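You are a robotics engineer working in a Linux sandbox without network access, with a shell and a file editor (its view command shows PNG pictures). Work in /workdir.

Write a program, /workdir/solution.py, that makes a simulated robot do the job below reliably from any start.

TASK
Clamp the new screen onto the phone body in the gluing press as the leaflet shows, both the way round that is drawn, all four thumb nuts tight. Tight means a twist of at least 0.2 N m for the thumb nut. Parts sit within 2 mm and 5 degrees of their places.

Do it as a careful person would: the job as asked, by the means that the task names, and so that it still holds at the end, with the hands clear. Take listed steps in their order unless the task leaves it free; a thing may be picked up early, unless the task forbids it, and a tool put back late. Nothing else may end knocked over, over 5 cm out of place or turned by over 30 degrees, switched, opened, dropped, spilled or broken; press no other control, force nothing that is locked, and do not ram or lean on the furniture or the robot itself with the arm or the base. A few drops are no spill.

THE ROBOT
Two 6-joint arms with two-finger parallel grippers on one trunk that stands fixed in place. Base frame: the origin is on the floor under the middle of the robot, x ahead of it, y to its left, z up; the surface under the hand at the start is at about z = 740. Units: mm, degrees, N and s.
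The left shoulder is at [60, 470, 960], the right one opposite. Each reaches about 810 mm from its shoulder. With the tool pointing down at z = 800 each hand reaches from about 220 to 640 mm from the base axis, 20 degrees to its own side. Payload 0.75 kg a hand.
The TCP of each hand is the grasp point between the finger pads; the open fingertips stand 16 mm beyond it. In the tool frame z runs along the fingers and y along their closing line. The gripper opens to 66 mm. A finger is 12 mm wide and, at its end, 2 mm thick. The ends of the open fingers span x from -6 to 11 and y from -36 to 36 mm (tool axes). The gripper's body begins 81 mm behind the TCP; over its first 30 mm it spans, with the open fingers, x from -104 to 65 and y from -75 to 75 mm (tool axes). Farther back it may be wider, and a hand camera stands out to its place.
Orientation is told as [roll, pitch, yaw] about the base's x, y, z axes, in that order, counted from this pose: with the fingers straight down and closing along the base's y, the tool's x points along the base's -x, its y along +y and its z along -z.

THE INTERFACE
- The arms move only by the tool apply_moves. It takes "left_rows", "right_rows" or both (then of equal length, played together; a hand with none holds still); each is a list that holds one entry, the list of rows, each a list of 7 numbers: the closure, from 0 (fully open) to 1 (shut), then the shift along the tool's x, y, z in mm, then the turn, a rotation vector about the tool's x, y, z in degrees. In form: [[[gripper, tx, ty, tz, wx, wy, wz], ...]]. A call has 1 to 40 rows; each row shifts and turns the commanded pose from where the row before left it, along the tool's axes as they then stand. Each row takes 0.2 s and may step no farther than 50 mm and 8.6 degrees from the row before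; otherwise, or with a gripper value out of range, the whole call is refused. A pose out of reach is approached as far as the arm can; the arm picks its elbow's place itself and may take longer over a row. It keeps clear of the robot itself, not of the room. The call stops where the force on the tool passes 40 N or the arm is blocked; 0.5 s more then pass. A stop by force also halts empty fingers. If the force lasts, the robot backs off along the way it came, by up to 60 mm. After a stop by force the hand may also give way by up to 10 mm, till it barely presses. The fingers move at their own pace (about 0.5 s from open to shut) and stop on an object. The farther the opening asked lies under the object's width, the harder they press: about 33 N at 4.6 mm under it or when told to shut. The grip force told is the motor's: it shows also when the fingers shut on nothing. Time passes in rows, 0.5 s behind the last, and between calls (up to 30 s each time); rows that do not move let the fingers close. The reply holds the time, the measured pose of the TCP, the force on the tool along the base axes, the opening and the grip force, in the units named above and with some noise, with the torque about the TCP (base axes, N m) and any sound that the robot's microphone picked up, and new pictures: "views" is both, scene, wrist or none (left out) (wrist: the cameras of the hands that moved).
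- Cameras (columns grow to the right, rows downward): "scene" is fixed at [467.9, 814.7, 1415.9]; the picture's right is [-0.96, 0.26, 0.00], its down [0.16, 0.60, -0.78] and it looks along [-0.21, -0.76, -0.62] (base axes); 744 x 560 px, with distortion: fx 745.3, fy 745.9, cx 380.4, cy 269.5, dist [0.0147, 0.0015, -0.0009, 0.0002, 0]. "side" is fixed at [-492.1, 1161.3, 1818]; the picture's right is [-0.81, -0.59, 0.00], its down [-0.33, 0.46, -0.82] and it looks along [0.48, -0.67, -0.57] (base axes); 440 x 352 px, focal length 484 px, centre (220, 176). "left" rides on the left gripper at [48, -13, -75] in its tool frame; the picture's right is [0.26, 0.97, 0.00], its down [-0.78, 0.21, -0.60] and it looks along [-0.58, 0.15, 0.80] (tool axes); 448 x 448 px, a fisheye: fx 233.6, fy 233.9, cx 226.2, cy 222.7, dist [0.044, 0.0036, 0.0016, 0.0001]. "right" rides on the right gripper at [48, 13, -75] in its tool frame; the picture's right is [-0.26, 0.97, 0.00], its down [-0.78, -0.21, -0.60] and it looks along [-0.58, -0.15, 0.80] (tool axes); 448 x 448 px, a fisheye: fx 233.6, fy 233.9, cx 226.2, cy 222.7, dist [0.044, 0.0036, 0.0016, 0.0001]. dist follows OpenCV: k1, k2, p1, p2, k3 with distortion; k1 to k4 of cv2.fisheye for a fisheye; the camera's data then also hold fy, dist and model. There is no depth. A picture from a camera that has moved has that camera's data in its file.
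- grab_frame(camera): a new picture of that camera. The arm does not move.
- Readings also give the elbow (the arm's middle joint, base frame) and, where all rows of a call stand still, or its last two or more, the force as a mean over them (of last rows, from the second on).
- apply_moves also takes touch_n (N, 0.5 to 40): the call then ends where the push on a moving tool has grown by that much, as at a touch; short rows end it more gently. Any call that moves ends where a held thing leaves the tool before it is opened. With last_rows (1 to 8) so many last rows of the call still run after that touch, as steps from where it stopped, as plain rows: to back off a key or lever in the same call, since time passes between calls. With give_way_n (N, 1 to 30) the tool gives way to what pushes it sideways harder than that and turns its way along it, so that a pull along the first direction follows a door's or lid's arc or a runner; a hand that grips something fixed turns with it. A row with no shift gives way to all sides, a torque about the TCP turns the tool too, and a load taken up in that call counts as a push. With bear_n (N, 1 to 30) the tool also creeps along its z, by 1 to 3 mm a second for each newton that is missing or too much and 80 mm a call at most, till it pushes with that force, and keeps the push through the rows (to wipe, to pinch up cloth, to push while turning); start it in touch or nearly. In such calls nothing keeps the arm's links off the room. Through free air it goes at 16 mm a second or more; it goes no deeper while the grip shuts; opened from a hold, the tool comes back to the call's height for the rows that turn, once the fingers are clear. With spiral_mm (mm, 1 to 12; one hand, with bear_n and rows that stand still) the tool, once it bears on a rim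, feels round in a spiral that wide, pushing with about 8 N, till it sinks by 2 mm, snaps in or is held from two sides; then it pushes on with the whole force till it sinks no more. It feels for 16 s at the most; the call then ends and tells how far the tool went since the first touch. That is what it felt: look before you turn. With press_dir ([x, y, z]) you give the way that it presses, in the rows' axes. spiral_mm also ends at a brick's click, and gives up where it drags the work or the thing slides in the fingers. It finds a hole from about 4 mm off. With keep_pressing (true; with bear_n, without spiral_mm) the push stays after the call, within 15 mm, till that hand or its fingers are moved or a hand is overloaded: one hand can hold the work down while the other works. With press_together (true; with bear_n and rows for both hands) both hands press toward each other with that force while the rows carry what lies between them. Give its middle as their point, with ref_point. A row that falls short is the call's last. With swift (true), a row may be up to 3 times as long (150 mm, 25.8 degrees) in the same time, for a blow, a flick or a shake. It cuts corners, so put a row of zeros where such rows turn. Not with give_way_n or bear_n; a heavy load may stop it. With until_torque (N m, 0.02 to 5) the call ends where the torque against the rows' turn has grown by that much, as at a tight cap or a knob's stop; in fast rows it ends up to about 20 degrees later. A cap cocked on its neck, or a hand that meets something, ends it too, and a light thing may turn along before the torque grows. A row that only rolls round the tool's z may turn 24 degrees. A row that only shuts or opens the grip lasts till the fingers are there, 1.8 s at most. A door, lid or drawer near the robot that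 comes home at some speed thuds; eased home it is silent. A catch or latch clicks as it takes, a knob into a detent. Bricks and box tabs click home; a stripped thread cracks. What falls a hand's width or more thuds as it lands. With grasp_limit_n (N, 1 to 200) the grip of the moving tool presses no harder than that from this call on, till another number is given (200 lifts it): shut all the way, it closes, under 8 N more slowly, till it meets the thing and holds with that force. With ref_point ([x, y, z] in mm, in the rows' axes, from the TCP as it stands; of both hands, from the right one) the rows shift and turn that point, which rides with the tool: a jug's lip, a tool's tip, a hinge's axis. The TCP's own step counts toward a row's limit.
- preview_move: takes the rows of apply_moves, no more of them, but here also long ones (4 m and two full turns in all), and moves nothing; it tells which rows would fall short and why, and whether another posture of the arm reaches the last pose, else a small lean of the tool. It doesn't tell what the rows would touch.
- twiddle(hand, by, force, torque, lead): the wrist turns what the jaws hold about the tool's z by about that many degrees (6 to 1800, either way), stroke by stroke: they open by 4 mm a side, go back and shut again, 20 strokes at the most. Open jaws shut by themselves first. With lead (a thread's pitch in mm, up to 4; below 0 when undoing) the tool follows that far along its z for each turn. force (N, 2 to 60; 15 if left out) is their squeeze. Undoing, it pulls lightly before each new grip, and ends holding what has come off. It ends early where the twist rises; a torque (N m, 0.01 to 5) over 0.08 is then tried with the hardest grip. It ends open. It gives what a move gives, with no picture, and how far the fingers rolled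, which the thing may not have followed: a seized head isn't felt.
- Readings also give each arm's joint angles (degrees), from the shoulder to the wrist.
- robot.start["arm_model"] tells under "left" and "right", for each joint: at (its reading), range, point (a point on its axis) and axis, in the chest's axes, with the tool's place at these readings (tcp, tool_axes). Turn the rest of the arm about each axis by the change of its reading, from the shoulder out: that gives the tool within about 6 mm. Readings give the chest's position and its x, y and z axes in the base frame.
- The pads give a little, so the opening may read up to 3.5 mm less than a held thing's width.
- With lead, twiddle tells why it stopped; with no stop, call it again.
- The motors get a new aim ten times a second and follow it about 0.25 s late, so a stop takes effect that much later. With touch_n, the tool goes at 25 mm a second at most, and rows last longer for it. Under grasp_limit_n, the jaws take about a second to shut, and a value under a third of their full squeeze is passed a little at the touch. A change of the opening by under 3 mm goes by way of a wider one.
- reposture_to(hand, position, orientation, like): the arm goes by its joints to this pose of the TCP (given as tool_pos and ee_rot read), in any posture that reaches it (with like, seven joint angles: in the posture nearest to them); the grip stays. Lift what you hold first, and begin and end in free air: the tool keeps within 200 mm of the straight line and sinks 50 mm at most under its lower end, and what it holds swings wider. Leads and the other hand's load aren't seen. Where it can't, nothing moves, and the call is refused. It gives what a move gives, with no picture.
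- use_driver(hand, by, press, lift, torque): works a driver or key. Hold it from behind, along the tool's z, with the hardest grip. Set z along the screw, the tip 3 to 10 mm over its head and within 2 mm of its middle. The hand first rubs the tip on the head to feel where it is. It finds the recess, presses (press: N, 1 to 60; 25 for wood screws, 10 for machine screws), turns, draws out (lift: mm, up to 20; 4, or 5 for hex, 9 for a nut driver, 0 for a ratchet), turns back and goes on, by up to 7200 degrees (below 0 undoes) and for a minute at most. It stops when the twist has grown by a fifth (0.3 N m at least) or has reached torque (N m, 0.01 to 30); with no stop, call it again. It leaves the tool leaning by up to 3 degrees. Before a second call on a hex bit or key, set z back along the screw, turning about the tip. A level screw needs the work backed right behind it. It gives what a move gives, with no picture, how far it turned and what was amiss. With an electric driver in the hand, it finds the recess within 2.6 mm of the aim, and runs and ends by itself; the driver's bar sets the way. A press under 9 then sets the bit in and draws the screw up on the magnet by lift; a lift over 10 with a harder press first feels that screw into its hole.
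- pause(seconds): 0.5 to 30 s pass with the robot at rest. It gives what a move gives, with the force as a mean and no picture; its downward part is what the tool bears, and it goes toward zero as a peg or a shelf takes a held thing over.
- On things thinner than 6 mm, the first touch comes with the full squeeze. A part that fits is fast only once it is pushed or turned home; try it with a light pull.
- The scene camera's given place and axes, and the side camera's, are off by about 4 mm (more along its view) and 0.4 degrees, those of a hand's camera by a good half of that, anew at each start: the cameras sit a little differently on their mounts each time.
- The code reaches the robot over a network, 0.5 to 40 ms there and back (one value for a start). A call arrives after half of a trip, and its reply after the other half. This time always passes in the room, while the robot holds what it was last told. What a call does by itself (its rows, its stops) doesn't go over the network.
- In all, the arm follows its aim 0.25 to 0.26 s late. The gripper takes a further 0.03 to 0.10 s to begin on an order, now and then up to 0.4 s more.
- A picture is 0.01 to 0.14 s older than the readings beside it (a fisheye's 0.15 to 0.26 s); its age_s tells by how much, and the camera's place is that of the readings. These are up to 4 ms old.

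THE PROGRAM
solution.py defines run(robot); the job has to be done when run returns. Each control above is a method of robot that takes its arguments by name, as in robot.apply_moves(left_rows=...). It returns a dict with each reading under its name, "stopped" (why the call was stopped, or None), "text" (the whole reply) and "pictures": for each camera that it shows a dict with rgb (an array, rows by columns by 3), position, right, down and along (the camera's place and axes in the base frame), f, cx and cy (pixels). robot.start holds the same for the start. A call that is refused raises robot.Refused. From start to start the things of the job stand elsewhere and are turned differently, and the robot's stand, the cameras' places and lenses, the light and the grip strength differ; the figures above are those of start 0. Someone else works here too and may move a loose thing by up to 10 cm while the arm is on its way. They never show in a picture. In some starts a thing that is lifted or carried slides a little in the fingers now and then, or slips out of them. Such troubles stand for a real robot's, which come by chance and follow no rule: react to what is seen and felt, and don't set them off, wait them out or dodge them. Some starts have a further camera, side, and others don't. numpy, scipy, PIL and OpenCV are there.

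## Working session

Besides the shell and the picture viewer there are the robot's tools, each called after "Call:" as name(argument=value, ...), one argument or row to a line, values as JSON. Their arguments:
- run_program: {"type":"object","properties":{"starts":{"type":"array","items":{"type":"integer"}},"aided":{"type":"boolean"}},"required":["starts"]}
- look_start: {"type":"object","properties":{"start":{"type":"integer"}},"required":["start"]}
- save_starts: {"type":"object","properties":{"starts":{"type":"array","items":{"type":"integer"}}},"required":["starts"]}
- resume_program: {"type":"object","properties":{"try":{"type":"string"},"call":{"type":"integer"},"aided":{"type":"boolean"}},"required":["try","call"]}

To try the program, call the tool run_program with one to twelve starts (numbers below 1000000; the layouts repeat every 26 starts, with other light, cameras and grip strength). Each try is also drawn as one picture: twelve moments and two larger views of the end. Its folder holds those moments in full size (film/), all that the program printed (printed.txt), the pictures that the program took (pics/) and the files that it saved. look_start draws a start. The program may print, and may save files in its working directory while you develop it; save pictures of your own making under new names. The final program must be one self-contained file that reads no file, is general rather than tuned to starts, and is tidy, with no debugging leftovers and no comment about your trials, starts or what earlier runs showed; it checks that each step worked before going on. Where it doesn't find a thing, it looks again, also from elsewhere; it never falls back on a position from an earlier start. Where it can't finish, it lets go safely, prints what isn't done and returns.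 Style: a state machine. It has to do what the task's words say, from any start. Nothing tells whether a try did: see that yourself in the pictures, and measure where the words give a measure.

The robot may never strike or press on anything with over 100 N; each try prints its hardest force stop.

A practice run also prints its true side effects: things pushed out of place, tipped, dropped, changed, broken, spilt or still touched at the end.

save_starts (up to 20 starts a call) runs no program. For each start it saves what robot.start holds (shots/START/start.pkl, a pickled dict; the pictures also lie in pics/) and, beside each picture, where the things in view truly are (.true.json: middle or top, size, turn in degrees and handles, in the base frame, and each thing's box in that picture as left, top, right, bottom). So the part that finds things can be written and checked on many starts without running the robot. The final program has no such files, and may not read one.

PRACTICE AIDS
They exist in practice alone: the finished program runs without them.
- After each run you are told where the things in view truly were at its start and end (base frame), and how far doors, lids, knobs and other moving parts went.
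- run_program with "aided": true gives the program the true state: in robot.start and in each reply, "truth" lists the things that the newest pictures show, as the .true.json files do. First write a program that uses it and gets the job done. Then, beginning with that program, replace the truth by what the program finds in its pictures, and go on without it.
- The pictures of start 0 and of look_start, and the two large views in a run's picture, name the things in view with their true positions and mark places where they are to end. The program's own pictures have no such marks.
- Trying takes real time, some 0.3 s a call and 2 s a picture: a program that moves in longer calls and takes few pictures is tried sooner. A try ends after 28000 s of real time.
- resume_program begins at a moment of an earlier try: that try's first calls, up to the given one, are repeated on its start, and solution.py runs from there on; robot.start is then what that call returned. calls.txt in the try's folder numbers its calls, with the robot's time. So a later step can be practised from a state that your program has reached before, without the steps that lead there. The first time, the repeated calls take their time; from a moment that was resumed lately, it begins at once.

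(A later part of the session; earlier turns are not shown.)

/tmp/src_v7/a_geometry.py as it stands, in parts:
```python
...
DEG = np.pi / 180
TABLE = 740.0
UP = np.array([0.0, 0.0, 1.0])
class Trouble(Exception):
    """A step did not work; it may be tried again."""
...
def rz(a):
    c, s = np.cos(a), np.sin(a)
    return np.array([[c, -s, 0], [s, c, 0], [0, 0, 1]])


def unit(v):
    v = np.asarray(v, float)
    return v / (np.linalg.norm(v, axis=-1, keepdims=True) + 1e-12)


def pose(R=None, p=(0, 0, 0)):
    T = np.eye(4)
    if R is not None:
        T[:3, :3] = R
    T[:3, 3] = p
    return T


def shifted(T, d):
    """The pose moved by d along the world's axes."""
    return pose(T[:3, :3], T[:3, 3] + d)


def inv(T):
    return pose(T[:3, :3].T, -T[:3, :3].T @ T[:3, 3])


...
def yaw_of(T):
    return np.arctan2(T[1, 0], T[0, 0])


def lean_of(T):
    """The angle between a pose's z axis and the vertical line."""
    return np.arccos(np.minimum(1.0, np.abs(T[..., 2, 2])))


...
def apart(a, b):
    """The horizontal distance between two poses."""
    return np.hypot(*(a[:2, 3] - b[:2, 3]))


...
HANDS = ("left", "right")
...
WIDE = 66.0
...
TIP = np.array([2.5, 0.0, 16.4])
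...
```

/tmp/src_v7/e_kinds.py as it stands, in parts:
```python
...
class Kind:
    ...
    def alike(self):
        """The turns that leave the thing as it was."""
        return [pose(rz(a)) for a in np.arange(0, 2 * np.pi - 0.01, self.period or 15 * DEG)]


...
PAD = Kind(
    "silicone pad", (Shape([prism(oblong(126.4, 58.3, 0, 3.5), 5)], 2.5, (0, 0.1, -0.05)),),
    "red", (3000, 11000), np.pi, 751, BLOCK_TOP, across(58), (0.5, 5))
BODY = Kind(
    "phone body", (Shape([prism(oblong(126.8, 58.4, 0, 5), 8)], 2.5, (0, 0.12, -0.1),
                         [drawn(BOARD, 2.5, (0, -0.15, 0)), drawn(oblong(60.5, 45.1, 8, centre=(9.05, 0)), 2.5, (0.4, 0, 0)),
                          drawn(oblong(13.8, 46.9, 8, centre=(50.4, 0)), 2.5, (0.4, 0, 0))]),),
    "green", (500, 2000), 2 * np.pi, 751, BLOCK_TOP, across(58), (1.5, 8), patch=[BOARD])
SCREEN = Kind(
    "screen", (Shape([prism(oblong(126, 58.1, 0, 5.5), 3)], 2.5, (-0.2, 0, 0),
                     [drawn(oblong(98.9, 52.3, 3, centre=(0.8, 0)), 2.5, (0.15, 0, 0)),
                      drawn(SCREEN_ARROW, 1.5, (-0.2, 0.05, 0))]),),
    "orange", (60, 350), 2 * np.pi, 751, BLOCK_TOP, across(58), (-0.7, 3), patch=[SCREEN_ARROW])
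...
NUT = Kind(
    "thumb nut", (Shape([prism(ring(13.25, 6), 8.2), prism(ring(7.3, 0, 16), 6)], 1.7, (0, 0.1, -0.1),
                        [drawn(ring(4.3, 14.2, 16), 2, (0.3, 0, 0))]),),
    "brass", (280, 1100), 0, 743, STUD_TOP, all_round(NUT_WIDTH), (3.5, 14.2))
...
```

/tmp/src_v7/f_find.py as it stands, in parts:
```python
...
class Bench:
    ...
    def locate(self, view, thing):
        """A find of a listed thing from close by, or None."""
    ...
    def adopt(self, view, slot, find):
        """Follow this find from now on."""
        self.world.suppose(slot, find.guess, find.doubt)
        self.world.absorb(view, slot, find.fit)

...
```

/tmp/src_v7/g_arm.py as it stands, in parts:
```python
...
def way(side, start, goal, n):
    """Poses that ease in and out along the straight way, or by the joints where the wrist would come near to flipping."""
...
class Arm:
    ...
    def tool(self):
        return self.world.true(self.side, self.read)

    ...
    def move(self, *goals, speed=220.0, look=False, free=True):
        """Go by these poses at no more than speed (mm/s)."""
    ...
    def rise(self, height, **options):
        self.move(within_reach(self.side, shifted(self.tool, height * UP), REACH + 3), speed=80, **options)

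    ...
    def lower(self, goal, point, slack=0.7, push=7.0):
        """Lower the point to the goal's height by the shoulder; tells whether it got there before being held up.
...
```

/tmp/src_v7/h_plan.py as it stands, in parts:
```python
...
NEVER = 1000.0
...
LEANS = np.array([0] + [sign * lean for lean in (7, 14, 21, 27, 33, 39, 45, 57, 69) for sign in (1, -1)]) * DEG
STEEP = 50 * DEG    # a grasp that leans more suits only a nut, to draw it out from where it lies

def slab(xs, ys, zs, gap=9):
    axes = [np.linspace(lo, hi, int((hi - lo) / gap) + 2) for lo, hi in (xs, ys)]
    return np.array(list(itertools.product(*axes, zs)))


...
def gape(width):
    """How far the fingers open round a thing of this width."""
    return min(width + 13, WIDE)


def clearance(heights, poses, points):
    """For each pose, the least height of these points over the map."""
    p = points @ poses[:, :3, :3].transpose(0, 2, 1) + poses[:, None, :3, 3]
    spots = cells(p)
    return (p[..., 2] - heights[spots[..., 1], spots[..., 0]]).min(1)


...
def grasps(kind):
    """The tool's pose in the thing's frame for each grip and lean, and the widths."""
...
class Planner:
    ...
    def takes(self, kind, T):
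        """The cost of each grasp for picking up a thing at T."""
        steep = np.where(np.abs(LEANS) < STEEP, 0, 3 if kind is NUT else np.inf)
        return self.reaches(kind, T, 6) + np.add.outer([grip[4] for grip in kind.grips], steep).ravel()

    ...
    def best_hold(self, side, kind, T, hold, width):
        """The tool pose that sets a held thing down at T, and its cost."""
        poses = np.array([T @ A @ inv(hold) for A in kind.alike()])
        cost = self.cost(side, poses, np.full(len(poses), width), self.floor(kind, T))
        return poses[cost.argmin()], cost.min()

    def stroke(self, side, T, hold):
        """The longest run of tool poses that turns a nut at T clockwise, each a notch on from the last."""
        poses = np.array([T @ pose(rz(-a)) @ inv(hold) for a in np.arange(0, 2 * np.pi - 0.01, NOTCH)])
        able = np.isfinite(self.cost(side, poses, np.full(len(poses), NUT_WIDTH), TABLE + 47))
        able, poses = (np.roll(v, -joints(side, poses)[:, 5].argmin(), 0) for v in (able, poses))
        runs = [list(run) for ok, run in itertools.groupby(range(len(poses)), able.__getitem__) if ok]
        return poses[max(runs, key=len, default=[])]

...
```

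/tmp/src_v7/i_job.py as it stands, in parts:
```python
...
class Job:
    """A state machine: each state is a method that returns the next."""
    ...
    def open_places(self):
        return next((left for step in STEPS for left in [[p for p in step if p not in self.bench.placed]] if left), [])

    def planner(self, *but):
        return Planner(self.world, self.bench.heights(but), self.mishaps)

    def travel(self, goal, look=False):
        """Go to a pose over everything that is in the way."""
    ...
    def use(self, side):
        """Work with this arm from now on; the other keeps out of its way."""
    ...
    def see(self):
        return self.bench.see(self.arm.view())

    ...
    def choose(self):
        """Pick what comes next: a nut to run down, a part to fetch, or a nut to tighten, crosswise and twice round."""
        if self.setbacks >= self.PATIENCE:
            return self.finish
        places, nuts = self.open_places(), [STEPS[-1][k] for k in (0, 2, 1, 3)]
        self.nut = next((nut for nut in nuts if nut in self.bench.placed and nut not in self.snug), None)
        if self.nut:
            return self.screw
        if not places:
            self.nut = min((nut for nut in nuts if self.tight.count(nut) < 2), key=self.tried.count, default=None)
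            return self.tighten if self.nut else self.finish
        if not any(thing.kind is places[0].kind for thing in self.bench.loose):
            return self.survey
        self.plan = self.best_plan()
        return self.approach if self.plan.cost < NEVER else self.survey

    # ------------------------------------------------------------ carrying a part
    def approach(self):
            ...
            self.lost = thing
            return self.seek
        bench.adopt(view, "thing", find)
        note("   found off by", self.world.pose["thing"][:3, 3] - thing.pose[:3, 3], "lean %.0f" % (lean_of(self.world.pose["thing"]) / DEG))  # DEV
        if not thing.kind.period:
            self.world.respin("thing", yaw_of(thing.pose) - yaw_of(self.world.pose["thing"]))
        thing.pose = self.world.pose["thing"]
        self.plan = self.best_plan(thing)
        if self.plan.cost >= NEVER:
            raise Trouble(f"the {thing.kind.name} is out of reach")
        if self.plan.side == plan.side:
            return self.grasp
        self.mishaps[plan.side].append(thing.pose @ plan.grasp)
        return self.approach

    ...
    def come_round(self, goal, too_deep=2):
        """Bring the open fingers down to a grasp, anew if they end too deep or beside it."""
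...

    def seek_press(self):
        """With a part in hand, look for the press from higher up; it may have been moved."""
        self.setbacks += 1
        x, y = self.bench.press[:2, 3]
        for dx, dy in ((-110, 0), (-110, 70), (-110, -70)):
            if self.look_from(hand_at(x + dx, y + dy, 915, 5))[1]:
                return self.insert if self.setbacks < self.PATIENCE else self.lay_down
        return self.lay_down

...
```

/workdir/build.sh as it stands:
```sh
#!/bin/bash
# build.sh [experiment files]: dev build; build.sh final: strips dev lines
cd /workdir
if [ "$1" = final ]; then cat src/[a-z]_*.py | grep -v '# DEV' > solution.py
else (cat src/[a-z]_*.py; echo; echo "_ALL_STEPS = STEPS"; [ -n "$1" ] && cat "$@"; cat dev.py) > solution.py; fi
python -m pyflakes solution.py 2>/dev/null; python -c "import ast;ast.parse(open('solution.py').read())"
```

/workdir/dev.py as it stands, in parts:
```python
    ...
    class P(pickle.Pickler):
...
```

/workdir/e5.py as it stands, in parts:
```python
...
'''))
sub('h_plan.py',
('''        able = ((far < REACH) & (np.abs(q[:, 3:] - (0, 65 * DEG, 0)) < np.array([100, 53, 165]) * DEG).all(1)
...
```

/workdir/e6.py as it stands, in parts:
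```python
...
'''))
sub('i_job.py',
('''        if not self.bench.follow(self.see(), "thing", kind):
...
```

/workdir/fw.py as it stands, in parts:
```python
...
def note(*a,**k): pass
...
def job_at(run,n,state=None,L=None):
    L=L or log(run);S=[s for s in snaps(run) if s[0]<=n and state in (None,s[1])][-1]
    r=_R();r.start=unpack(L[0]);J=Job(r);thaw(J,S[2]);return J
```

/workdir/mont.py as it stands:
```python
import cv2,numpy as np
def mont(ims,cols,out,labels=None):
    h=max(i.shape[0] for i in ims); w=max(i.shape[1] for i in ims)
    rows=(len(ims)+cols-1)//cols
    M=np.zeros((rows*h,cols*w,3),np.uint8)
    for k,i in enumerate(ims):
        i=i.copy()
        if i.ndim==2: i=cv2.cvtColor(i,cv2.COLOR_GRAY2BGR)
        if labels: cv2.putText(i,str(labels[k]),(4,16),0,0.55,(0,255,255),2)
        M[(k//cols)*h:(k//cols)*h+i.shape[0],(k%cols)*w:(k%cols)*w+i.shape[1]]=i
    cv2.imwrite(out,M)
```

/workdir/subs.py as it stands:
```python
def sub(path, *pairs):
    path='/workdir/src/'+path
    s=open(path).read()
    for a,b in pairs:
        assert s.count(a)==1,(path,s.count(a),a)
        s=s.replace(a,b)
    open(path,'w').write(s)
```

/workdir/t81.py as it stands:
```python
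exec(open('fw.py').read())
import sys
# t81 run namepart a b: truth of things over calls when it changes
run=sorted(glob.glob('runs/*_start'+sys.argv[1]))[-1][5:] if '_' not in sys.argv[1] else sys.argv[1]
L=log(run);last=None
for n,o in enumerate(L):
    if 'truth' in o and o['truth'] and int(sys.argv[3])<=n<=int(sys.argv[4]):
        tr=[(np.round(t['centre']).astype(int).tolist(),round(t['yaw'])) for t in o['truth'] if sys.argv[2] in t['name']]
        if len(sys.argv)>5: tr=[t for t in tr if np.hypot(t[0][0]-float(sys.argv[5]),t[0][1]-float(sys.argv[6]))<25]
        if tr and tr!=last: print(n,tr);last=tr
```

```bash
cd /workdir && cat src/g_arm.py && cat dev.py && cat exp_body.py | head -40
```

```text
# ---------------------------------------------------------------- moving an arm

def way(side, start, goal, n):
    """Poses that ease in and out along the straight way, or by the joints where the wrist would come near to flipping."""
    s = np.arange(1, n + 1) / n
    s = 0.3 * s + 0.7 * s * s * (3 - 2 * s)
    by_joints = joints(side, start) + np.outer(s, joints(side, goal) - joints(side, start))
    poses = []
    for part, q in zip(s, by_joints):
        T = pose(turn_onto(start[:3, 2], unit(start[:3, 2] * (1 - part) + goal[:3, 2] * part)) @ start[:3, :3],
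                 start[:3, 3] * (1 - part) + goal[:3, 3] * part)
        T = within_reach(side, T, REACH + 5)
        poses.append(T @ pose(rz(q[5] - joints(side, T)[5])))
    return poses if joints(side, np.array(poses))[:, 4].min() > 10 * DEG else [forward(side, q)[0] for q in by_joints]


class Arm:
    """One arm.  Its joints sag and stick, so each command is led by what the joint has been seen to lag."""
    SAG = np.array([0.0, -1.1, -0.3, 0.0, -0.1, 0.0]) * DEG
    STICK = np.array([0.16, 0.75, 0.35, 0.08, 0.08, 0.08]) * DEG
    CAUTION = np.array([0.5, 0.0, 4.0, 0.3, 0.3, 0.05]) / DEG
    ENDS = np.array([174, 69.5, 177, 173, 125, 173]) * DEG

    def __init__(self, robot, side, world):
        self.robot, self.side, self.world = robot, side, world
        self.sag, self.stick = self.SAG, self.STICK.copy()
        self.closure = 0.0
        self.take(robot.start)
        self.command, self.in_step = self.read, False

    @property
    def tool(self):
        return self.world.true(self.side, self.read)

    @property
    def twist(self):
        """The torque (N m) against a clockwise roll of the tool."""
        return -np.dot(self.reply[self.side + "_moment"], self.read[:3, 2])

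    def take(self, reply):
        self.reply = reply
        self.read = read_pose(self.side, reply)
        self.opening = reply[self.side + "_opening"]
        self.world.travel(self.side, self.read)

    def get_in_step(self):
        """In free air, make the commanded pose and the posture known again."""
        if not self.in_step:
            rpy = Rotation.from_matrix(self.command[:3, :3] @ DOWN).as_euler("xyz", degrees=True)
            posture = np.insert(joints(self.side, self.command), 2, 0) / DEG
            with contextlib.suppress(self.robot.Refused):
                self.take(self.robot.reposture_to(hand=self.side, position=self.command[:3, 3].tolist(),
                                                  orientation=rpy.tolist(), like=posture.tolist()))
                self.in_step = True

    def send(self, poses, look=False, **options):
        """Command these poses in turn; tells whether a torque, or the grip slipping under it, ended the move."""
        rows, last, scale = [], self.command, 3 if options.get("swift") else 1
        for T in poses:
            step = motion_of(inv(last) @ T)
            n = int(max(np.linalg.norm(step[:3]) / 48, np.linalg.norm(step[3:]) / (8.4 * DEG)) / scale) + 1
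            for k in range(1, n + 1):
                here = last @ motion(step * k / n)
                move = motion_of(inv(rows[-1][0] if rows else last) @ here)
                rows.append((here, [self.closure, *move[:3].tolist(), *(move[3:] / DEG).tolist()]))
            last = T
        for first in range(0, len(rows), 40):
            batch = rows[first:first + 40]
            views = "wrist" if look and first + 40 >= len(rows) else "none"
            try:
                self.take(self.robot.apply_moves(**{self.side + "_rows": [[row for _, row in batch]]}, views=views, **options))
            except self.robot.Refused as refusal:
                raise Trouble(f"a move of the {self.side} arm was refused: {refusal}") from None
            self.command, stopped = batch[-1][0], self.reply["stopped"]
            if stopped or "out of reach" in self.reply["text"]:
                self.command, self.in_step = self.posed(joints(self.side, self.read) + self.sag), False
                note("   stopped", stopped or [l for l in self.reply["text"].split("\n") if "out of reach" in l])  # DEV
                if stopped and "until_torque" in options and ("torque grew" in stopped or "left the tool" in stopped):
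                    return True
                raise Trouble(f"the {self.side} arm was stopped: {stopped or 'out of reach'}")
        return False

    def posed(self, q):
        """The command for these joint angles, kept short of their ends."""
        return forward(self.side, np.clip(q, -self.ENDS, self.ENDS))[0]

    def lag(self):
        return joints(self.side, self.command) - joints(self.side, self.read)

    def trace(self, poses, look=False, free=True, **options):
        """Pass through these poses, one a row; free tells that they end out of touch."""
        side = self.side
        first, lead = joints(side, self.read), self.lag()
        anchor, heading, commands = first.copy(), np.zeros(6), []
        for T in poses:
            q = self.world.reading(side, T)
            moved = np.abs(q - anchor) > 0.15 * DEG
            heading[moved], anchor[moved] = np.sign(q - anchor)[moved], q[moved]
            lead = np.where(heading == 0, np.clip(lead, self.sag - self.stick, self.sag + self.stick),
                            self.sag + heading * self.stick)
            commands.append(self.posed(q + lead))
        ended = self.send(commands + commands[-1:] * look, look, **options)
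        if free and self.in_step:
            off = self.lag() - self.sag
            slid = (np.abs(q - first) > 1.2 * DEG) & (heading == np.sign(q - first))
            error = off - np.where(slid, heading * self.stick, np.clip(off, -self.stick, self.stick))
            error = np.clip(error, -DEG, DEG)
            self.sag = np.clip(self.sag + 0.4 * error, self.SAG - 2 * DEG, self.SAG + 2 * DEG)
            self.stick[1] = np.clip(self.stick[1] + 0.25 * error[1] * heading[1] * slid[1], 0.5 * DEG, 1.1 * DEG)
        return ended

    def move(self, *goals, speed=220.0, look=False, free=True):
        """Go by these poses at no more than speed (mm/s)."""
        start, poses = self.tool, []
        for goal in goals:
            swing = np.linalg.norm(turn_vector(start[:3, :3].T @ goal[:3, :3]))
            swing = max(swing, *np.abs(joints(self.side, goal) - joints(self.side, start))[3:])
            n = int(1.35 * max(np.linalg.norm(goal[:3, 3] - start[:3, 3]) / (0.2 * speed), swing / (8 * DEG))) + 1
            poses += way(self.side, start, goal, n)
            start = goal
        self.trace(poses, look, free)

    def rise(self, height, **options):
        self.move(within_reach(self.side, shifted(self.tool, height * UP), REACH + 3), speed=80, **options)

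    def miss(self, goal, point):
        """The shift of a point of the tool and the turn (mm, degrees; the room's axes) that are left to the goal."""
        tool = self.tool
        return np.r_[carry(goal, point) - carry(tool, point), turn_vector(goal[:3, :3] @ tool[:3, :3].T) / DEG]

    def leverage(self, point):
        """How each joint shifts a point of the tool and turns the tool, in the units of miss."""
        R, J = self.tool[:3, :3], forward(self.side, joints(self.side, self.read))[1]
        return np.vstack([R @ (J[:3] + np.cross(J[3:].T, point).T), R @ J[3:] / DEG])

    def step_joints(self, step):
        """Turn the joints by these small angles; those with none keep their command."""
        q, old = joints(self.side, self.read), joints(self.side, self.command)
        sliding = q + step + self.sag + np.sign(step) * (self.stick - 0.05 * DEG)
        new = np.where(step > 0, np.maximum(old + 0.7 * step, sliding), np.minimum(old + 0.7 * step, sliding))
        new = np.where(step == 0, old, new)
        self.send([self.posed((old + new) / 2), self.posed(new)])

    def aim(self, goal, point, across, lean=2.0, yaw=1.0, least=-np.inf, tries=4):
        """Correct till the shoulder alone, lowering the tool, would bring the point within these bounds of the goal.

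        It ends early with less than the least height left.  Gives the miss as a multiple of the bounds.
        """
        bounds = np.array([across, across, 0.1, lean, lean, yaw])
        for attempt in range(tries + 1):
            J, miss = self.leverage(point), self.miss(goal, point)
            left = (miss - J[:, 1] * miss[2] / J[2, 1]) / bounds
            worst = max(np.hypot(*left[:2]), np.hypot(*left[3:5]), abs(left[5]))
            note("   aim", attempt, left * bounds, "height %.1f" % -miss[2])  # DEV
            if worst <= 1 or attempt == tries or -miss[2] < least:
                return worst
            J = J / bounds[:, None]
            step = np.linalg.lstsq(np.vstack([J, np.diag(self.CAUTION)]), np.r_[miss / bounds, np.zeros(6)], rcond=None)[0]
            step[np.linalg.norm(J[[0, 1, 3, 4, 5]], axis=0) * np.abs(step) < 0.25] = 0
            step[1] = 0
            self.step_joints(step * (0.7 if attempt else 0.9))

    def lower(self, goal, point, slack=0.7, push=7.0):
        """Lower the point to the goal's height by the shoulder; tells whether it got there before being held up.

        It is held up when the command has gone on by push (mm) without it.
        """
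        pushed, left = 0.0, -self.miss(goal, point)[2]
        for _ in range(12):
            note("   lower: left %.1f pushed %.1f" % (left, pushed), self.miss(goal, point)[:2])  # DEV
            if left <= slack or pushed >= push:
                break
            step = np.clip(0.85 * left, 2.0 + pushed / 2, 4.0)
            self.step_joints(np.array([0, -step / self.leverage(point)[2, 1], 0, 0, 0, 0]))
            sank = left + self.miss(goal, point)[2]
            left, pushed = left - sank, 0.0 if sank > 0.6 * step else pushed + step - sank
        return left <= slack

    def feel(self, goal, point, slack):
        """While bearing down, circle the point ever wider round the goal till it sinks; tells whether it did."""
        J, start = self.leverage(point)[[0, 1, 5], 3:], self.miss(goal, point)
        centre = np.r_[joints(self.side, self.command)[:3], (joints(self.side, self.read) + self.sag)[3:]]
        command = lambda *off: self.posed(centre + np.r_[0, 0, 0, np.linalg.solve(J, start[[0, 1, 5]] + off)])
        for rows in np.arange(40).reshape(4, 10):
            self.send([command((1.5 + k / 8) * np.cos(k), (1.5 + k / 8) * np.sin(k), 1.3 * np.sin(0.57 * k)) for k in rows])
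            height = self.miss(goal, point)[2]
            note("   feel", self.miss(goal, point))  # DEV
            if height > min(start[2] + 2.0, -slack):
                break
        self.send([command(0, 0, 0)])
        return self.miss(goal, point)[2] > min(start[2] + 1.5, -slack)

    def relax(self):
        """Stop pushing, no more than the hand needs to stay where it is when it lets go."""
        off, play = self.lag() - self.sag, self.stick + np.array([0.15, 0.8, 0.8, 0.3, 0.3, 0.3]) * DEG
        if (np.abs(off) > play).any():
            self.send([self.posed(joints(self.side, self.read) + self.sag + np.clip(off, -play, play))])

    def jaws(self, opening, squeeze=200.0):
        """Open or shut to this width, pressing no harder than squeeze (N)."""
        self.closure = float(np.clip(1 - opening / WIDE, 0, 1))
        self.send([self.command], grasp_limit_n=squeeze)

    def view(self):
        """The hand camera's picture of the present moment."""
        if self.side not in self.reply["pictures"]:
            self.take({**self.reply, "pictures": self.robot.grab_frame(camera=self.side)["pictures"]})
        return View(self.side, self.reply)


# ======== development hooks
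import pickle, time, os
np.set_printoptions(precision=2, suppress=True, linewidth=200)
_DEV = {"n": 0, "clock": 0.0, "t0": time.process_time()}


def _part(name):
    k = 0
    while os.path.exists(name + (str(k) if k else "")) and os.path.getsize(name + (str(k) if k else "")) > 30e6:
        k += 1
    return name + (str(k) if k else "")


def note(*a, detail=False, show=False):
    s = "%d %.0fs " % (_DEV["n"], _DEV["clock"]) + " ".join("%.2f" % x if isinstance(x, float) else str(x) for x in a)
    with open("notes.txt", "a") as f:
        f.write(s + "\n")
    if show:
        print(s)


def keep(tag, **data):
    with open("keep.pkl", "ab") as f:
        pickle.dump((tag, _DEV["n"], data), f)


def trace(view, tag, kind, fit, extra=None):
    if tag != "find":
        note("   " + tag, kind.name, "%.2f" % fit.share, fit.count, extra / [1, 1, 1, DEG, DEG, DEG])
    keep("trace", what=tag, kind=kind.name, side=view.side, share=fit.share, count=fit.count, extra=extra, X=fit.X,
         marks=getattr(fit, "debug", (np.zeros((0, 2)), []))[:2])


import io, zlib, base64


def _named():
    named = {"kind " + k.name: k for k in PARTS + (PRESS,)}
    named.update({"place %d %d" % (i, j): p for i, step in enumerate(_ALL_STEPS) for j, p in enumerate(step)})
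    named.update({"class " + c.__name__: c for c in (World, Bench, Arm, Thing, Plan, Leaflet)})
    return named


def snapshot(job, state):
    note("STATE", state.__name__)
    ids = {id(v): k for k, v in _named().items()}
    ids[id(job.arms["left"].robot)] = "robot"

    class P(pickle.Pickler):
        def persistent_id(self, o):
            if isinstance(o, dict) and "pictures" in o and "text" in o:
                return "reply"
            if getattr(o, "__name__", "") == "<lambda>":
                return "lambda"
            return ids.get(id(o))
    f = io.BytesIO()
    P(f).dump(vars(job))
    with open(_part("snap.pkl"), "ab") as g:
        pickle.dump((_DEV["n"], state.__name__, zlib.compress(f.getvalue())), g)


def thaw(job, blob):
    named = dict(_named(), **{"lambda": None}, robot=job.arms["left"].robot, reply=job.arms["left"].robot.start)

    class U(pickle.Unpickler):
        def persistent_load(self, k):
            return named[k]
    vars(job).update(U(io.BytesIO(zlib.decompress(blob))).load())


def restore(job):
    pass


class Logged:
    def __init__(self, robot):
        self._r = robot
        self.start = robot.start
        self.Refused = robot.Refused
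        self._log("start", {}, robot.start)

    def _log(self, name, kw, o):
        d = {k: v for k, v in o.items() if k != "pictures"}
        d["pictures"] = {k: dict({a: b for a, b in p.items() if a != "rgb"}, png=cv2.imencode(".png", p["rgb"])[1]) for k, p in o["pictures"].items()}
        d["call"] = (name, kw)
        _DEV["clock"] = o.get("clock", _DEV["clock"])
        with open(_part("log.pkl"), "ab") as f:
            pickle.dump(d, f)

    def __getattr__(self, name):
        def call(**kw):
            o = getattr(self._r, name)(**kw)
            _DEV["n"] += 1
            self._log(name, kw, o)
            return o
        return call


_run = run


def run(robot):
    try:
        _run(Logged(robot))
    finally:
        print("cpu %.0f s" % (time.process_time() - _DEV["t0"]))

def run(robot):
    r = robot._r
    out = []
    reply = r.start
    for side in HANDS:
        S = read_pose(side, reply)
        sg = 1 if side == "left" else -1
        for z in (775, 880):
            for y in (-150, -50, 50, 150, 250, 350):
                row = []
                for yaw in (-90, 0, 90, 180):
                    A = pose(rz(yaw * DEG * sg) @ DOWN, (330, y * sg, z))
                    if stretch(side, A) > 598 or abs(joints(side, A)[5]) > 170 * DEG:
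                        row.append(None); continue
                    poses = list(way(side, S, A, 12)) + [shifted(A, (-10 * k, 0, 0)) for k in range(1, 26)]
                    rows, last = [], S
                    for T in poses:
                        m = motion_of(inv(last) @ T); last = T
                        rows.append([0.0, *m[:3].tolist(), *(m[3:] / DEG).tolist()])
                    try:
                        t = r.preview_move(**{side + "_rows": [rows]})["text"]
                    except Exception as e:
                        t = str(e)
                    import re
                    m = re.search(r"row (\d+): ([^;]*);", t)
                    row.append((330 - 10 * (int(m.group(1)) - 12), m.group(2)[-12:]) if m else t[-60:])
                print(side, z, y * sg, row)
        break
```

```bash
cd /workdir && cp -r src /tmp/src_v7b && cat > p1.py <<'EOF'
from subs import sub
sub('h_plan.py',
('''    def stroke(self, side, T, hold):''',
'''    def best_shove(self, kind, T):
        """The cost, the arm, the tool's pose in the thing's frame and the shift of the push that best frees a thing at T."""
        poses, floor = grasps(kind)[0][:2 * len(LEANS)], self.floor(kind, T)
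        T, nose = pose(rz(yaw_of(T)), (*T[:2, 3], floor)), kind.corners[:, 0].max()
        ways = [(np.inf, None, None, 0)]
        for shift in (-95, -70, -45, 45, 70, 95):
            path = np.array([T @ pose(p=(x, 0, 0)) for x in np.linspace(0, shift, 5)])
            if clearance(self.tight, path, slab((-nose, nose), (-20, 20), (2,))).min() > 0:
                behind = pose(p=(-np.sign(shift) * (nose + BEHIND), 0, 0)) @ poses
                after = self.takes(kind, path[-1]).min() + abs(shift) / 25
                for side in HANDS:
                    costs = np.max([self.cost(side, S @ behind, np.full(len(poses), FORK), floor) for S in path], 0)
                    ways.append((costs.min() + after, side, behind[costs.argmin()], shift))
        return min(ways, key=lambda way: way[0])

    def stroke(self, side, T, hold):'''),
('''STEEP = 50 * DEG ''','''FORK, BEHIND = 20, 16   # to push a flat part, the fingers open as for this width and come down so far behind its end
STEEP = 50 * DEG '''))
sub('i_job.py',
('''        return self.approach if self.plan.cost < NEVER else self.survey
''','''        return self.approach if self.plan.cost < NEVER else self.shove
'''),
('''        if self.plan.cost >= NEVER:
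            raise Trouble(f"the {thing.kind.name} is out of reach")
''','''        if self.plan.cost >= NEVER:
            self.setbacks += 1
            return self.shove
'''),
('''    def seek_press(self):''',
'''    def shove(self):
        """Push a flat part that cannot be gripped where it lies along its length, to where it can."""
        thing, kind = self.plan.thing, self.plan.thing.kind
        if kind not in (PAD, BODY, SCREEN):
            return self.survey
        cost, side, behind, shift = self.planner(thing).best_shove(kind, thing.pose)
        note("shove", cost, side, shift, thing.pose[:3, 3])  # DEV
        if cost >= NEVER:
            return self.survey
        self.setbacks += 1
        self.use(side)
        arm = self.arm
        arm.closure = 1 - gape(FORK) / WIDE
        self.travel(shifted(thing.pose @ behind, 45 * UP), look=True)
        view = self.see()
        find = self.bench.locate(view, thing)
        if not find:
            return self.survey
        self.bench.adopt(view, "thing", find)
        T = self.world.pose["thing"]
        T = min((pose(rz(yaw_of(T)), T[:3, 3]) @ A for A in PAD.alike()), key=lambda S: -S[:3, 0] @ thing.pose[:3, 0])
        self.come_round(T @ behind)
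        arm.lower(shifted(T @ behind, -8 * UP), TIP, push=2)
        push = (shift + np.sign(shift) * (BEHIND - 6)) * T[:3, 0]
        arm.move(shifted(arm.tool, push - 2 * UP), speed=40, free=False)
        note("   shoved", arm.tool[:3, 3], T[:3, 3])  # DEV
        arm.move(shifted(arm.tool, 4 * UP - 8 * unit(push)), speed=40, free=False)
        arm.rise(40)
        thing.pose = shifted(self.world.pose["thing"], shift * T[:3, 0])
        return self.choose

    def seek_press(self):'''))
EOF
python p1.py && ./build.sh && cat > t106.py <<'EOF'
exec(open('t89.py').read().split("if __name__")[0])
for n in (245,258,266):
    J=job_at('021_start39',n,'choose')
    for t in J.bench.loose:
        if t.kind is PAD:
            r=J.planner(t).best_shove(PAD,t.pose);print(n,t.pose[:3,3],r[0],r[1],r[3], r[2] is not None and ((t.pose@r[2])[:3,3],lean_of(r[2])/DEG))
EOF
python t106.py; cat fw.py | head -50
```

```text
245 [374.32 191.48 743.  ] 4.5946180307118025 left 70 (array([371.57, 109.57, 758.6 ]), np.float64(0.0))
258 [374.54 192.04 739.23] 5.174133902250746 left 70 (array([370.87, 114.34, 758.03]), np.float64(14.0))
266 [372.72 191.74 749.  ] inf None 0 False
import glob,pickle,sys,time,os
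for _f in sorted(glob.glob('/workdir/src/[a-z]_*.py')): exec(compile(open(_f).read(),_f,'exec'))
from mont import mont
np.set_printoptions(precision=2,suppress=True,linewidth=180)
def draw(v,sc=2,crop=None,gam=.7):
    im=(255*(v.lens['rgb'][:,:,::-1]/255.)**gam).astype(np.uint8)
    im=cv2.resize(im,None,fx=sc,fy=sc,interpolation=cv2.INTER_CUBIC)
    uv,ok=v.debug[:2]
    for u,a in zip(uv,ok): cv2.circle(im,tuple(((u+.5)*sc*16-8).astype(int)),14,(0,255,0) if a else (0,0,255),-1,cv2.LINE_AA,4)
    if crop:
        c=((uv.min(0)+uv.max(0))/2*sc).astype(int);r=int(crop*sc)
        im=cv2.copyMakeBorder(im,r,r,r,r,0)[c[1]:c[1]+2*r,c[0]:c[0]+2*r]
    return im
def rect(v,X,z,x0,x1,y0,y1,s,gam=.8):
    xs,ys=np.meshgrid(np.arange(x0,x1,1/s),np.arange(y1,y0,-1/s))
    uv=v.project(carry(X,np.stack([xs,ys,xs*0+z],-1)))
    im=View.sample(np.ascontiguousarray(v.lens['rgb'][:,:,::-1]),uv,cv2.INTER_CUBIC)
    return (255*(im/255.)**gam).astype(np.uint8)
def note(*a,**k): pass
def keep(*a,**k): pass
def stream(p):
    out=[]
    for q in sorted(glob.glob(p+'*')):
        with open(q,'rb') as f:
            while True:
                try: out.append(pickle.load(f))
                except (EOFError,pickle.UnpicklingError): break
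    return out
def unpack(o):
    for p in o['pictures'].values():
        if 'rgb' not in p: p['rgb']=cv2.imdecode(p['png'],1)
    return o
def log(run): return stream(glob.glob(f'/workdir/runs/{run}')[0]+'/log.pkl')
TRACE=[]
def trace(view,tag,kind,fit,extra=None): TRACE.append((tag,kind.name,fit.share,fit.count,extra,getattr(fit,'debug',(np.zeros((0,2)),[]))[:2]))
def overlay(rgb,marks,sc=1.4):
    im=cv2.resize((255*(rgb[:,:,::-1]/255.)**.7).astype(np.uint8),None,fx=sc,fy=sc,interpolation=cv2.INTER_CUBIC)
    for uv,ok,txt in marks:
        for u,a in zip(uv,ok): cv2.circle(im,tuple(((u+.5)*sc*16-8).astype(int)),10,(0,255,0) if a else (0,0,255),-1,cv2.LINE_AA,4)
        if len(uv): cv2.putText(im,txt,tuple(np.maximum(uv.min(0)*sc,(0,12)).astype(int)),0,.42,(255,0,255),1,cv2.LINE_AA)
    return im
NAME={'corner block':BLOCK,'silicone pad':PAD,'phone body':BODY,'new screen':SCREEN,'pressure plate':PLATE,'nylon washer':WASHER,'thumb nut':NUT,'press base':PRESS}
def mapimg(B):
    H=B.heights();im=np.dstack([H*0,np.clip((H-740)*2,0,255),H*0]).astype(np.uint8)
    for t in B.loose: cv2.putText(im,t.kind.name.split()[-1][:2]+'%.1f'%t.merit,cells(t.pose[:3,3]).tolist(),0,.35,(255,255,255))
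    return im[100:620,30:400]
import io,zlib,base64
_ALL_STEPS=STEPS
_src=open('/workdir/dev.py').read()
exec(_src[_src.index('def _named'):_src.index('def snapshot')]+_src[_src.index('def thaw'):_src.index('def restore')])
```

```bash
cd /workdir && python - <<'EOF'
from subs import sub
sub('h_plan.py',('slab((-nose, nose), (-20, 20), (2,))','slab((-nose, nose), (-12, 12), (2,))'))
EOF
python t106.py; grep -n "CELL\b.*=" src/*.py | head -3; cat exp.py | head -40; sed -n 50,70p fw.py
```

```text
245 [374.32 191.48 743.  ] 4.5946180307118025 left 70 (array([371.57, 109.57, 758.6 ]), np.float64(0.0))
258 [374.54 192.04 739.23] 5.174133902250746 left 70 (array([370.87, 114.34, 758.03]), np.float64(14.0))
266 [372.72 191.74 749.  ] inf None 0 False
src/f_find.py:15:CELL, CORNER, CELLS = 2.0, np.array([100.0, -700.0]), (700, 450)

_run0 = run
def run(robot):
    global STEPS
    T = robot.start["truth"]
    T = T if isinstance(T, list) else sum(T.values(), [])
    base = [t for t in T if t["name"] == "press base"][0]
    if base["centre"][1] > 100:
        STEPS = STEPS[1:2] + STEPS[5:]
    _run0(robot)
exec(_src[_src.index('def _named'):_src.index('def snapshot')]+_src[_src.index('def thaw'):_src.index('def restore')])
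class _R: pass
def snaps(run): return stream(glob.glob(f'/workdir/runs/{run}')[0]+'/snap.pkl')
def job_at(run,n,state=None,L=None):
    L=L or log(run);S=[s for s in snaps(run) if s[0]<=n and state in (None,s[1])][-1]
    r=_R();r.start=unpack(L[0]);J=Job(r);thaw(J,S[2]);return J
```

```bash
cd /workdir && cat > t107.py <<'EOF'
exec(open('fw.py').read())
J=job_at('021_start39',266,'choose')
t=[t for t in J.bench.loose if t.kind is PAD][0];P=J.planner(t);kind=PAD;T=t.pose
poses, floor = grasps(kind)[0][:2 * len(LEANS)], P.floor(kind, T)
T, nose = pose(rz(yaw_of(T)), (*T[:2, 3], floor)), kind.corners[:, 0].max()
for shift in (-70,45,70,95):
    path = np.array([T @ pose(p=(x, 0, 0)) for x in np.linspace(0, shift, 5)])
    behind = pose(p=(-np.sign(shift) * (nose + BEHIND), 0, 0)) @ poses
    print(shift,clearance(P.tight, path, slab((-nose, nose), (-12, 12), (2,))), P.takes(kind,path[-1]).min(),[[P.cost(side, S @ behind, np.full(len(poses), FORK), floor).min() for S in path] for side in HANDS])
print([(t.kind.name,t.pose[:3,3],yaw_of(t.pose)/DEG) for t in J.bench.loose])
EOF
python t107.py; python t81.py 39 pad 236 250 | tail -8
```

```text
-70 [ 9.27  9.27  9.27  9.27 -4.59] inf [[np.float64(0.09133653326322229), np.float64(0.08457937092118173), np.float64(0.17838642715116484), np.float64(0.44790478232467035), np.float64(0.44580178553189675)], [np.float64(inf), np.float64(inf), np.float64(inf), np.float64(inf), np.float64(inf)]]
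45 [9.27 9.27 9.27 9.27 9.27] 3.9670170712166404 [[np.float64(inf), np.float64(1.5492899376419158), np.float64(1.5515224423348923), np.float64(1.5538846992350386), np.float64(1.5563847553383983)], [np.float64(inf), np.float64(3.848796854755225), np.float64(4.687295265548244), np.float64(5.3673276079522445), np.float64(6.530735770336117)]]
70 [9.27 9.27 9.27 9.27 9.27] 0.2521356925973155 [[np.float64(inf), np.float64(1.550514663344917), np.float64(1.5541555274085852), np.float64(0.9443502547501487), np.float64(0.880334502936013)], [np.float64(inf), np.float64(4.679582075724746), np.float64(5.366360096914589), np.float64(7.379868047093574), np.float64(inf)]]
95 [9.27 9.27 9.27 9.27 9.27] 0.09794322710568937 [[np.float64(inf), np.float64(1.551778364005055), np.float64(1.3902743078842374), np.float64(0.6383886137117474), np.float64(0.4016580373472054)], [np.float64(inf), np.float64(4.689234324580588), np.float64(6.656958260480746), np.float64(inf), np.float64(inf)]]
[('silicone pad', array([372.72, 191.74, 749.  ]), np.float64(86.60475388581602)), ('pressure plate', array([298.06, 105.86, 740.12]), np.float64(94.62254534999964)), ('washer', array([ 416.22, -105.07,  752.48]), np.float64(-0.0023997300741600957)), ('washer', array([ 482.66, -104.14,  751.78]), np.float64(-9.205633920089803e-05)), ('washer', array([ 348.84, -105.75,  752.7 ]), np.float64(-0.0037677056940756543)), ('washer', array([ 283.14, -106.72,  752.39]), np.float64(-0.005267230196745906)), ('thumb nut', array([ 436.03, -159.06,  741.25]), np.float64(0.0015833661937750927)), ('thumb nut', array([ 353.29, -201.15,  741.  ]), np.float64(0.00574387689236423)), ('thumb nut', array([ 623.06, -142.59,  741.  ]), np.float64(-0.007962598238635005)), ('thumb nut', array([ 535.56, -120.34,  741.  ]), np.float64(-0.005244781635027849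))]
236 [([369, 182, 763], -80), ([462, 122, 756], -94)]
237 [([368, 182, 762], -80), ([462, 122, 756], -94)]
239 [([367, 182, 762], -80), ([462, 122, 756], -94)]
240 [([394, 188, 766], -94), ([462, 122, 756], -94)]
241 [([391, 188, 763], -94), ([462, 122, 756], -94)]
242 [([405, 184, 769], -94), ([462, 122, 756], -94)]
243 [([377, 186, 747], -94), ([462, 122, 756], -94)]
```

```bash
cd /workdir && python - <<'EOF'
from subs import sub
sub('h_plan.py',('FORK, BEHIND = 20, 16','FORK, BEHIND = 12, 16'))
EOF
cat > exp_shove.py <<'EOF'

STEPS = STEPS[1:4]
_done = {}
_grasp, _approach = Job.grasp, Job.approach


def grasp(self):
    nxt = _grasp(self)
    kind = self.plan.thing.kind
    if kind not in _done:
        P = self.planner()
        best = []
        for x in range(260, 560, 15):
            for y in range(-300, 400, 15):
                for a in (0, 45, 90, 135):
                    T = pose(rz(yaw_of(self.bench.press) + a * DEG), (x, y, TABLE))
                    if clearance(P.tight, np.array([T]), slab((-66, 66), (-38, 38), (2,))).min() > 0:
                        c = P.best_hold(self.arm.side, kind, T, self.hold, 58)[1]
                        if c < 30:
                            best.append((c / 3 + apart(T, self.bench.press) / 10, len(best), T))
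        for c, _, T in sorted(best)[:25]:
            if P.best_shove(kind, T)[0] < 30:
                print("lay at", kind.name, T[:3, 3], (inv(self.bench.press) @ T)[:3, 3])
                self.plan.spot, self.plan.place, _done[kind] = T, None, 0
                return self.lay_down
    return nxt


def approach(self):
    nxt = _approach(self)
    kind = self.plan.thing.kind
    if _done.get(kind) == 0 and nxt == self.grasp:
        _done[kind] = 1
        self.plan.thing.fallen = True
        return self.shove
    return nxt


Job.grasp, Job.approach = grasp, approach
EOF
./build.sh exp_shove.py
```

```text
(no output)
```

Call:
run_program(
  starts=[39,2,9,14],
  aided=true,
)

```text
start 39: the program crashed; ended at 31 s after 11 calls; force stops 0; side effects: none; picture: runs/022_start39/film.png
truly, at the start (base frame, mm): press base middle [463.0, 121.0, 767.0], turned -94.0 degrees; corner block middle [270.0, -193.0, 748.0], turned -136.0 degrees; nylon washer middle [281.0, -112.0, 755.0], turned -90.0 degrees; corner block middle [310.0, -68.0, 753.0], turned 107.0 degrees; nylon washer middle [347.0, -112.0, 755.0], turned -90.0 degrees; corner block middle [396.0, -32.0, 753.0], turned -33.0 degrees; nylon washer middle [413.0, -112.0, 755.0], turned -90.0 degrees; corner block middle [463.0, -58.0, 753.0], turned 64.0 degrees; nylon washer middle [479.0, -112.0, 755.0], turned -90.0 degrees; silicone pad middle [308.0, 375.0, 755.0], turned 0.0 degrees; silicone pad middle [462.0, 375.0, 755.0], turned 0.0 degrees; phone body middle [462.0, 285.0, 757.0], turned -180.0 degrees; new screen middle [308.0, 285.0, 754.0], turned -180.0 degrees; pressure plate middle [300.0, 102.0, 756.0], turned -87.0 degrees; thumb nut middle [431.0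, -165.0, 752.0], turned -39.0 degrees; thumb nut middle [349.0, -204.0, 747.0], turned -87.0 degrees
truly, at the end (base frame, mm): press base middle [463.0, 121.0, 767.0], turned -94.0 degrees; corner block middle [270.0, -193.0, 748.0], turned -136.0 degrees; nylon washer middle [281.0, -112.0, 755.0], turned -90.0 degrees; corner block middle [310.0, -68.0, 753.0], turned 107.0 degrees; nylon washer middle [347.0, -112.0, 755.0], turned -90.0 degrees; corner block middle [396.0, -32.0, 753.0], turned -33.0 degrees; nylon washer middle [413.0, -112.0, 755.0], turned -90.0 degrees; corner block middle [463.0, -58.0, 753.0], turned 64.0 degrees; nylon washer middle [479.0, -112.0, 755.0], turned -90.0 degrees; silicone pad middle [308.0, 375.0, 755.0], turned 0.0 degrees; silicone pad middle [462.0, 375.0, 755.0], turned 0.0 degrees; phone body middle [462.0, 285.0, 757.0], turned -180.0 degrees; new screen middle [308.0, 285.0, 754.0], turned -180.0 degrees; pressure plate middle [300.0, 102.0, 756.0], turned -87.0 degrees; thumb nut middle [431.0, -165.0, 752.0], turned -39.0 degrees; thumb nut middle [349.0, -204.0, 747.0], turned -87.0 degrees
cpu 13 s
Traceback (most recent call last):
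  File "solution.py", line 2227, in run
    _run(Logged(robot))
    ~~~~^^^^^^^^^^^^^^^
  File "solution.py", line 2080, in run
    Job(robot).run()
    ~~~~~~~~~~~~~~^^
  File "solution.py", line 1447, in run
    state = state()
  File "solution.py", line 1634, in choose
    places, nuts = self.open_places(), [STEPS[-1][k] for k in (0, 2, 1, 3)]
                                        ~~~~~~~~~^^^
IndexError: list index out of range

start 2: the program crashed; ended at 33 s after 11 calls; force stops 0; side effects: none; picture: runs/022_start2/film.png
truly, at the start (base frame, mm): press base middle [490.0, 118.0, 767.0], turned -97.0 degrees; corner block middle [292.0, -166.0, 753.0], turned -11.0 degrees; nylon washer middle [331.0, -112.0, 755.0], turned -90.0 degrees; corner block middle [421.0, -52.0, 753.0], turned 173.0 degrees; nylon washer middle [397.0, -112.0, 755.0], turned -90.0 degrees; corner block middle [362.0, -32.0, 753.0], turned -9.0 degrees; nylon washer middle [463.0, -112.0, 755.0], turned -90.0 degrees; corner block middle [557.0, -31.0, 753.0], turned -16.0 degrees; nylon washer middle [529.0, -112.0, 755.0], turned -90.0 degrees; silicone pad middle [338.0, 379.0, 755.0], turned 1.0 degrees; silicone pad middle [492.0, 381.0, 755.0], turned 1.0 degrees; phone body middle [493.0, 291.0, 757.0], turned -179.0 degrees; new screen middle [339.0, 289.0, 754.0], turned -179.0 degrees; pressure plate middle [333.0, 123.0, 756.0], turned -87.0 degrees; thumb nut middle [446.0, -154.0, 752.0], turned 13.0 degrees; thumb nut middle [498.0, -207.0, 747.0], turned -95.0 degrees
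truly, at the end (base frame, mm): press base middle [490.0, 118.0, 767.0], turned -97.0 degrees; corner block middle [292.0, -166.0, 753.0], turned -11.0 degrees; nylon washer middle [331.0, -112.0, 755.0], turned -90.0 degrees; corner block middle [421.0, -52.0, 753.0], turned 173.0 degrees; nylon washer middle [397.0, -112.0, 755.0], turned -90.0 degrees; corner block middle [362.0, -32.0, 753.0], turned -9.0 degrees; nylon washer middle [463.0, -112.0, 755.0], turned -90.0 degrees; corner block middle [557.0, -31.0, 753.0], turned -16.0 degrees; nylon washer middle [529.0, -112.0, 755.0], turned -90.0 degrees; silicone pad middle [338.0, 379.0, 755.0], turned 1.0 degrees; silicone pad middle [492.0, 381.0, 755.0], turned 1.0 degrees; phone body middle [493.0, 291.0, 757.0], turned -179.0 degrees; new screen middle [339.0, 289.0, 754.0], turned -179.0 degrees; pressure plate middle [333.0, 123.0, 756.0], turned -87.0 degrees; thumb nut middle [446.0, -154.0, 752.0], turned 13.0 degrees; thumb nut middle [498.0, -207.0, 747.0], turned -95.0 degrees
cpu 15 s
Traceback (most recent call last):
  File "solution.py", line 2227, in run
    _run(Logged(robot))
    ~~~~^^^^^^^^^^^^^^^
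  File "solution.py", line 2080, in run
    Job(robot).run()
    ~~~~~~~~~~~~~~^^
  File "solution.py", line 1447, in run
    state = state()
  File "solution.py", line 1634, in choose
    places, nuts = self.open_places(), [STEPS[-1][k] for k in (0, 2, 1, 3)]
                                        ~~~~~~~~~^^^
IndexError: list index out of range

start 9: the program crashed; ended at 35 s after 11 calls; force stops 0; side effects: none; picture: runs/022_start9/film.png
truly, at the start (base frame, mm): press base middle [523.0, 175.0, 767.0], turned -94.0 degrees; corner block middle [309.0, -7.0, 753.0], turned 129.0 degrees; nylon washer middle [331.0, -62.0, 755.0], turned -90.0 degrees; corner block middle [382.0, -19.0, 753.0], turned 46.0 degrees; nylon washer middle [397.0, -62.0, 755.0], turned -90.0 degrees; corner block middle [465.0, -1.0, 753.0], turned 90.0 degrees; nylon washer middle [463.0, -62.0, 755.0], turned -90.0 degrees; corner block middle [541.0, 10.0, 753.0], turned -95.0 degrees; nylon washer middle [529.0, -62.0, 755.0], turned -90.0 degrees; silicone pad middle [356.0, 426.0, 755.0], turned 0.0 degrees; silicone pad middle [510.0, 426.0, 755.0], turned 0.0 degrees; phone body middle [511.0, 336.0, 757.0], turned -180.0 degrees; new screen middle [357.0, 336.0, 754.0], turned -180.0 degrees; pressure plate middle [348.0, 158.0, 756.0], turned -104.0 degrees; thumb nut middle [330.0, -147.0, 747.0], turned 68.0 degrees; thumb nut middle [504.0, -155.0, 747.0], turned -90.0 degrees
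truly, at the end (base frame, mm): press base middle [523.0, 175.0, 767.0], turned -94.0 degrees; corner block middle [309.0, -7.0, 753.0], turned 129.0 degrees; nylon washer middle [331.0, -62.0, 755.0], turned -90.0 degrees; corner block middle [382.0, -19.0, 753.0], turned 46.0 degrees; nylon washer middle [397.0, -62.0, 755.0], turned -90.0 degrees; corner block middle [465.0, -1.0, 753.0], turned 90.0 degrees; nylon washer middle [463.0, -62.0, 755.0], turned -90.0 degrees; corner block middle [541.0, 10.0, 753.0], turned -95.0 degrees; nylon washer middle [529.0, -62.0, 755.0], turned -90.0 degrees; silicone pad middle [356.0, 426.0, 755.0], turned 0.0 degrees; silicone pad middle [510.0, 426.0, 755.0], turned 0.0 degrees; phone body middle [511.0, 336.0, 757.0], turned -180.0 degrees; new screen middle [357.0, 336.0, 754.0], turned -180.0 degrees; pressure plate middle [348.0, 158.0, 756.0], turned -104.0 degrees; thumb nut middle [330.0, -147.0, 747.0], turned 68.0 degrees; thumb nut middle [504.0, -155.0, 747.0], turned -90.0 degrees
cpu 16 s
Traceback (most recent call last):
  File "solution.py", line 2227, in run
    _run(Logged(robot))
    ~~~~^^^^^^^^^^^^^^^
  File "solution.py", line 2080, in run
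    Job(robot).run()
    ~~~~~~~~~~~~~~^^
  File "solution.py", line 1447, in run
    state = state()
  File "solution.py", line 1634, in choose
    places, nuts = self.open_places(), [STEPS[-1][k] for k in (0, 2, 1, 3)]
                                        ~~~~~~~~~^^^
IndexError: list index out of range

start 14: the program crashed; ended at 34 s after 11 calls; force stops 0; side effects: none; picture: runs/022_start14/film.png
truly, at the start (base frame, mm): press base middle [566.0, 7.0, 767.0], turned -88.0 degrees; corner block middle [403.0, -133.0, 753.0], turned -55.0 degrees; nylon washer middle [381.0, -212.0, 755.0], turned -90.0 degrees; corner block middle [685.0, -308.0, 748.0], turned 19.0 degrees; nylon washer middle [447.0, -212.0, 755.0], turned -90.0 degrees; corner block middle [507.0, -259.0, 753.0], turned -141.0 degrees; nylon washer middle [513.0, -212.0, 755.0], turned -90.0 degrees; corner block middle [581.0, -148.0, 753.0], turned -180.0 degrees; nylon washer middle [579.0, -212.0, 755.0], turned -90.0 degrees; silicone pad middle [395.0, 277.0, 755.0], turned 1.0 degrees; silicone pad middle [549.0, 279.0, 755.0], turned 1.0 degrees; phone body middle [550.0, 189.0, 757.0], turned -179.0 degrees; new screen middle [396.0, 187.0, 754.0], turned -179.0 degrees; pressure plate middle [424.0, 32.0, 756.0], turned -91.0 degrees; thumb nut middle [454.0, -138.0, 752.0], turned 163.0 degrees; thumb nut middle [415.0, -290.0, 747.0], turned 139.0 degrees
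truly, at the end (base frame, mm): press base middle [566.0, 7.0, 767.0], turned -88.0 degrees; corner block middle [403.0, -133.0, 753.0], turned -55.0 degrees; nylon washer middle [381.0, -212.0, 755.0], turned -90.0 degrees; corner block middle [685.0, -308.0, 748.0], turned 19.0 degrees; nylon washer middle [447.0, -212.0, 755.0], turned -90.0 degrees; corner block middle [507.0, -259.0, 753.0], turned -141.0 degrees; nylon washer middle [513.0, -212.0, 755.0], turned -90.0 degrees; corner block middle [581.0, -148.0, 753.0], turned -180.0 degrees; nylon washer middle [579.0, -212.0, 755.0], turned -90.0 degrees; silicone pad middle [395.0, 277.0, 755.0], turned 1.0 degrees; silicone pad middle [549.0, 279.0, 755.0], turned 1.0 degrees; phone body middle [550.0, 189.0, 757.0], turned -179.0 degrees; new screen middle [396.0, 187.0, 754.0], turned -179.0 degrees; pressure plate middle [424.0, 32.0, 756.0], turned -91.0 degrees; thumb nut middle [454.0, -138.0, 752.0], turned 163.0 degrees; thumb nut middle [415.0, -290.0, 747.0], turned 139.0 degrees
cpu 17 s
Traceback (most recent call last):
  File "solution.py", line 2227, in run
    _run(Logged(robot))
    ~~~~^^^^^^^^^^^^^^^
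  File "solution.py", line 2080, in run
    Job(robot).run()
    ~~~~~~~~~~~~~~^^
  File "solution.py", line 1447, in run
    state = state()
  File "solution.py", line 1634, in choose
    places, nuts = self.open_places(), [STEPS[-1][k] for k in (0, 2, 1, 3)]
                                        ~~~~~~~~~^^^
IndexError: list index out of range
```

```bash
cd /workdir && python - <<'EOF'
s=open('exp_shove.py').read()
s=s.replace("STEPS = STEPS[1:4]","STEPS = STEPS[1:4] + STEPS[-1:]")
s+='''
_choose = Job.choose


def choose(self):
    return self.finish if self.open_places()[0].kind is NUT else _choose(self)


Job.choose = choose
'''
open('exp_shove.py','w').write(s)
EOF
./build.sh exp_shove.py
```

```text
(no output)
```

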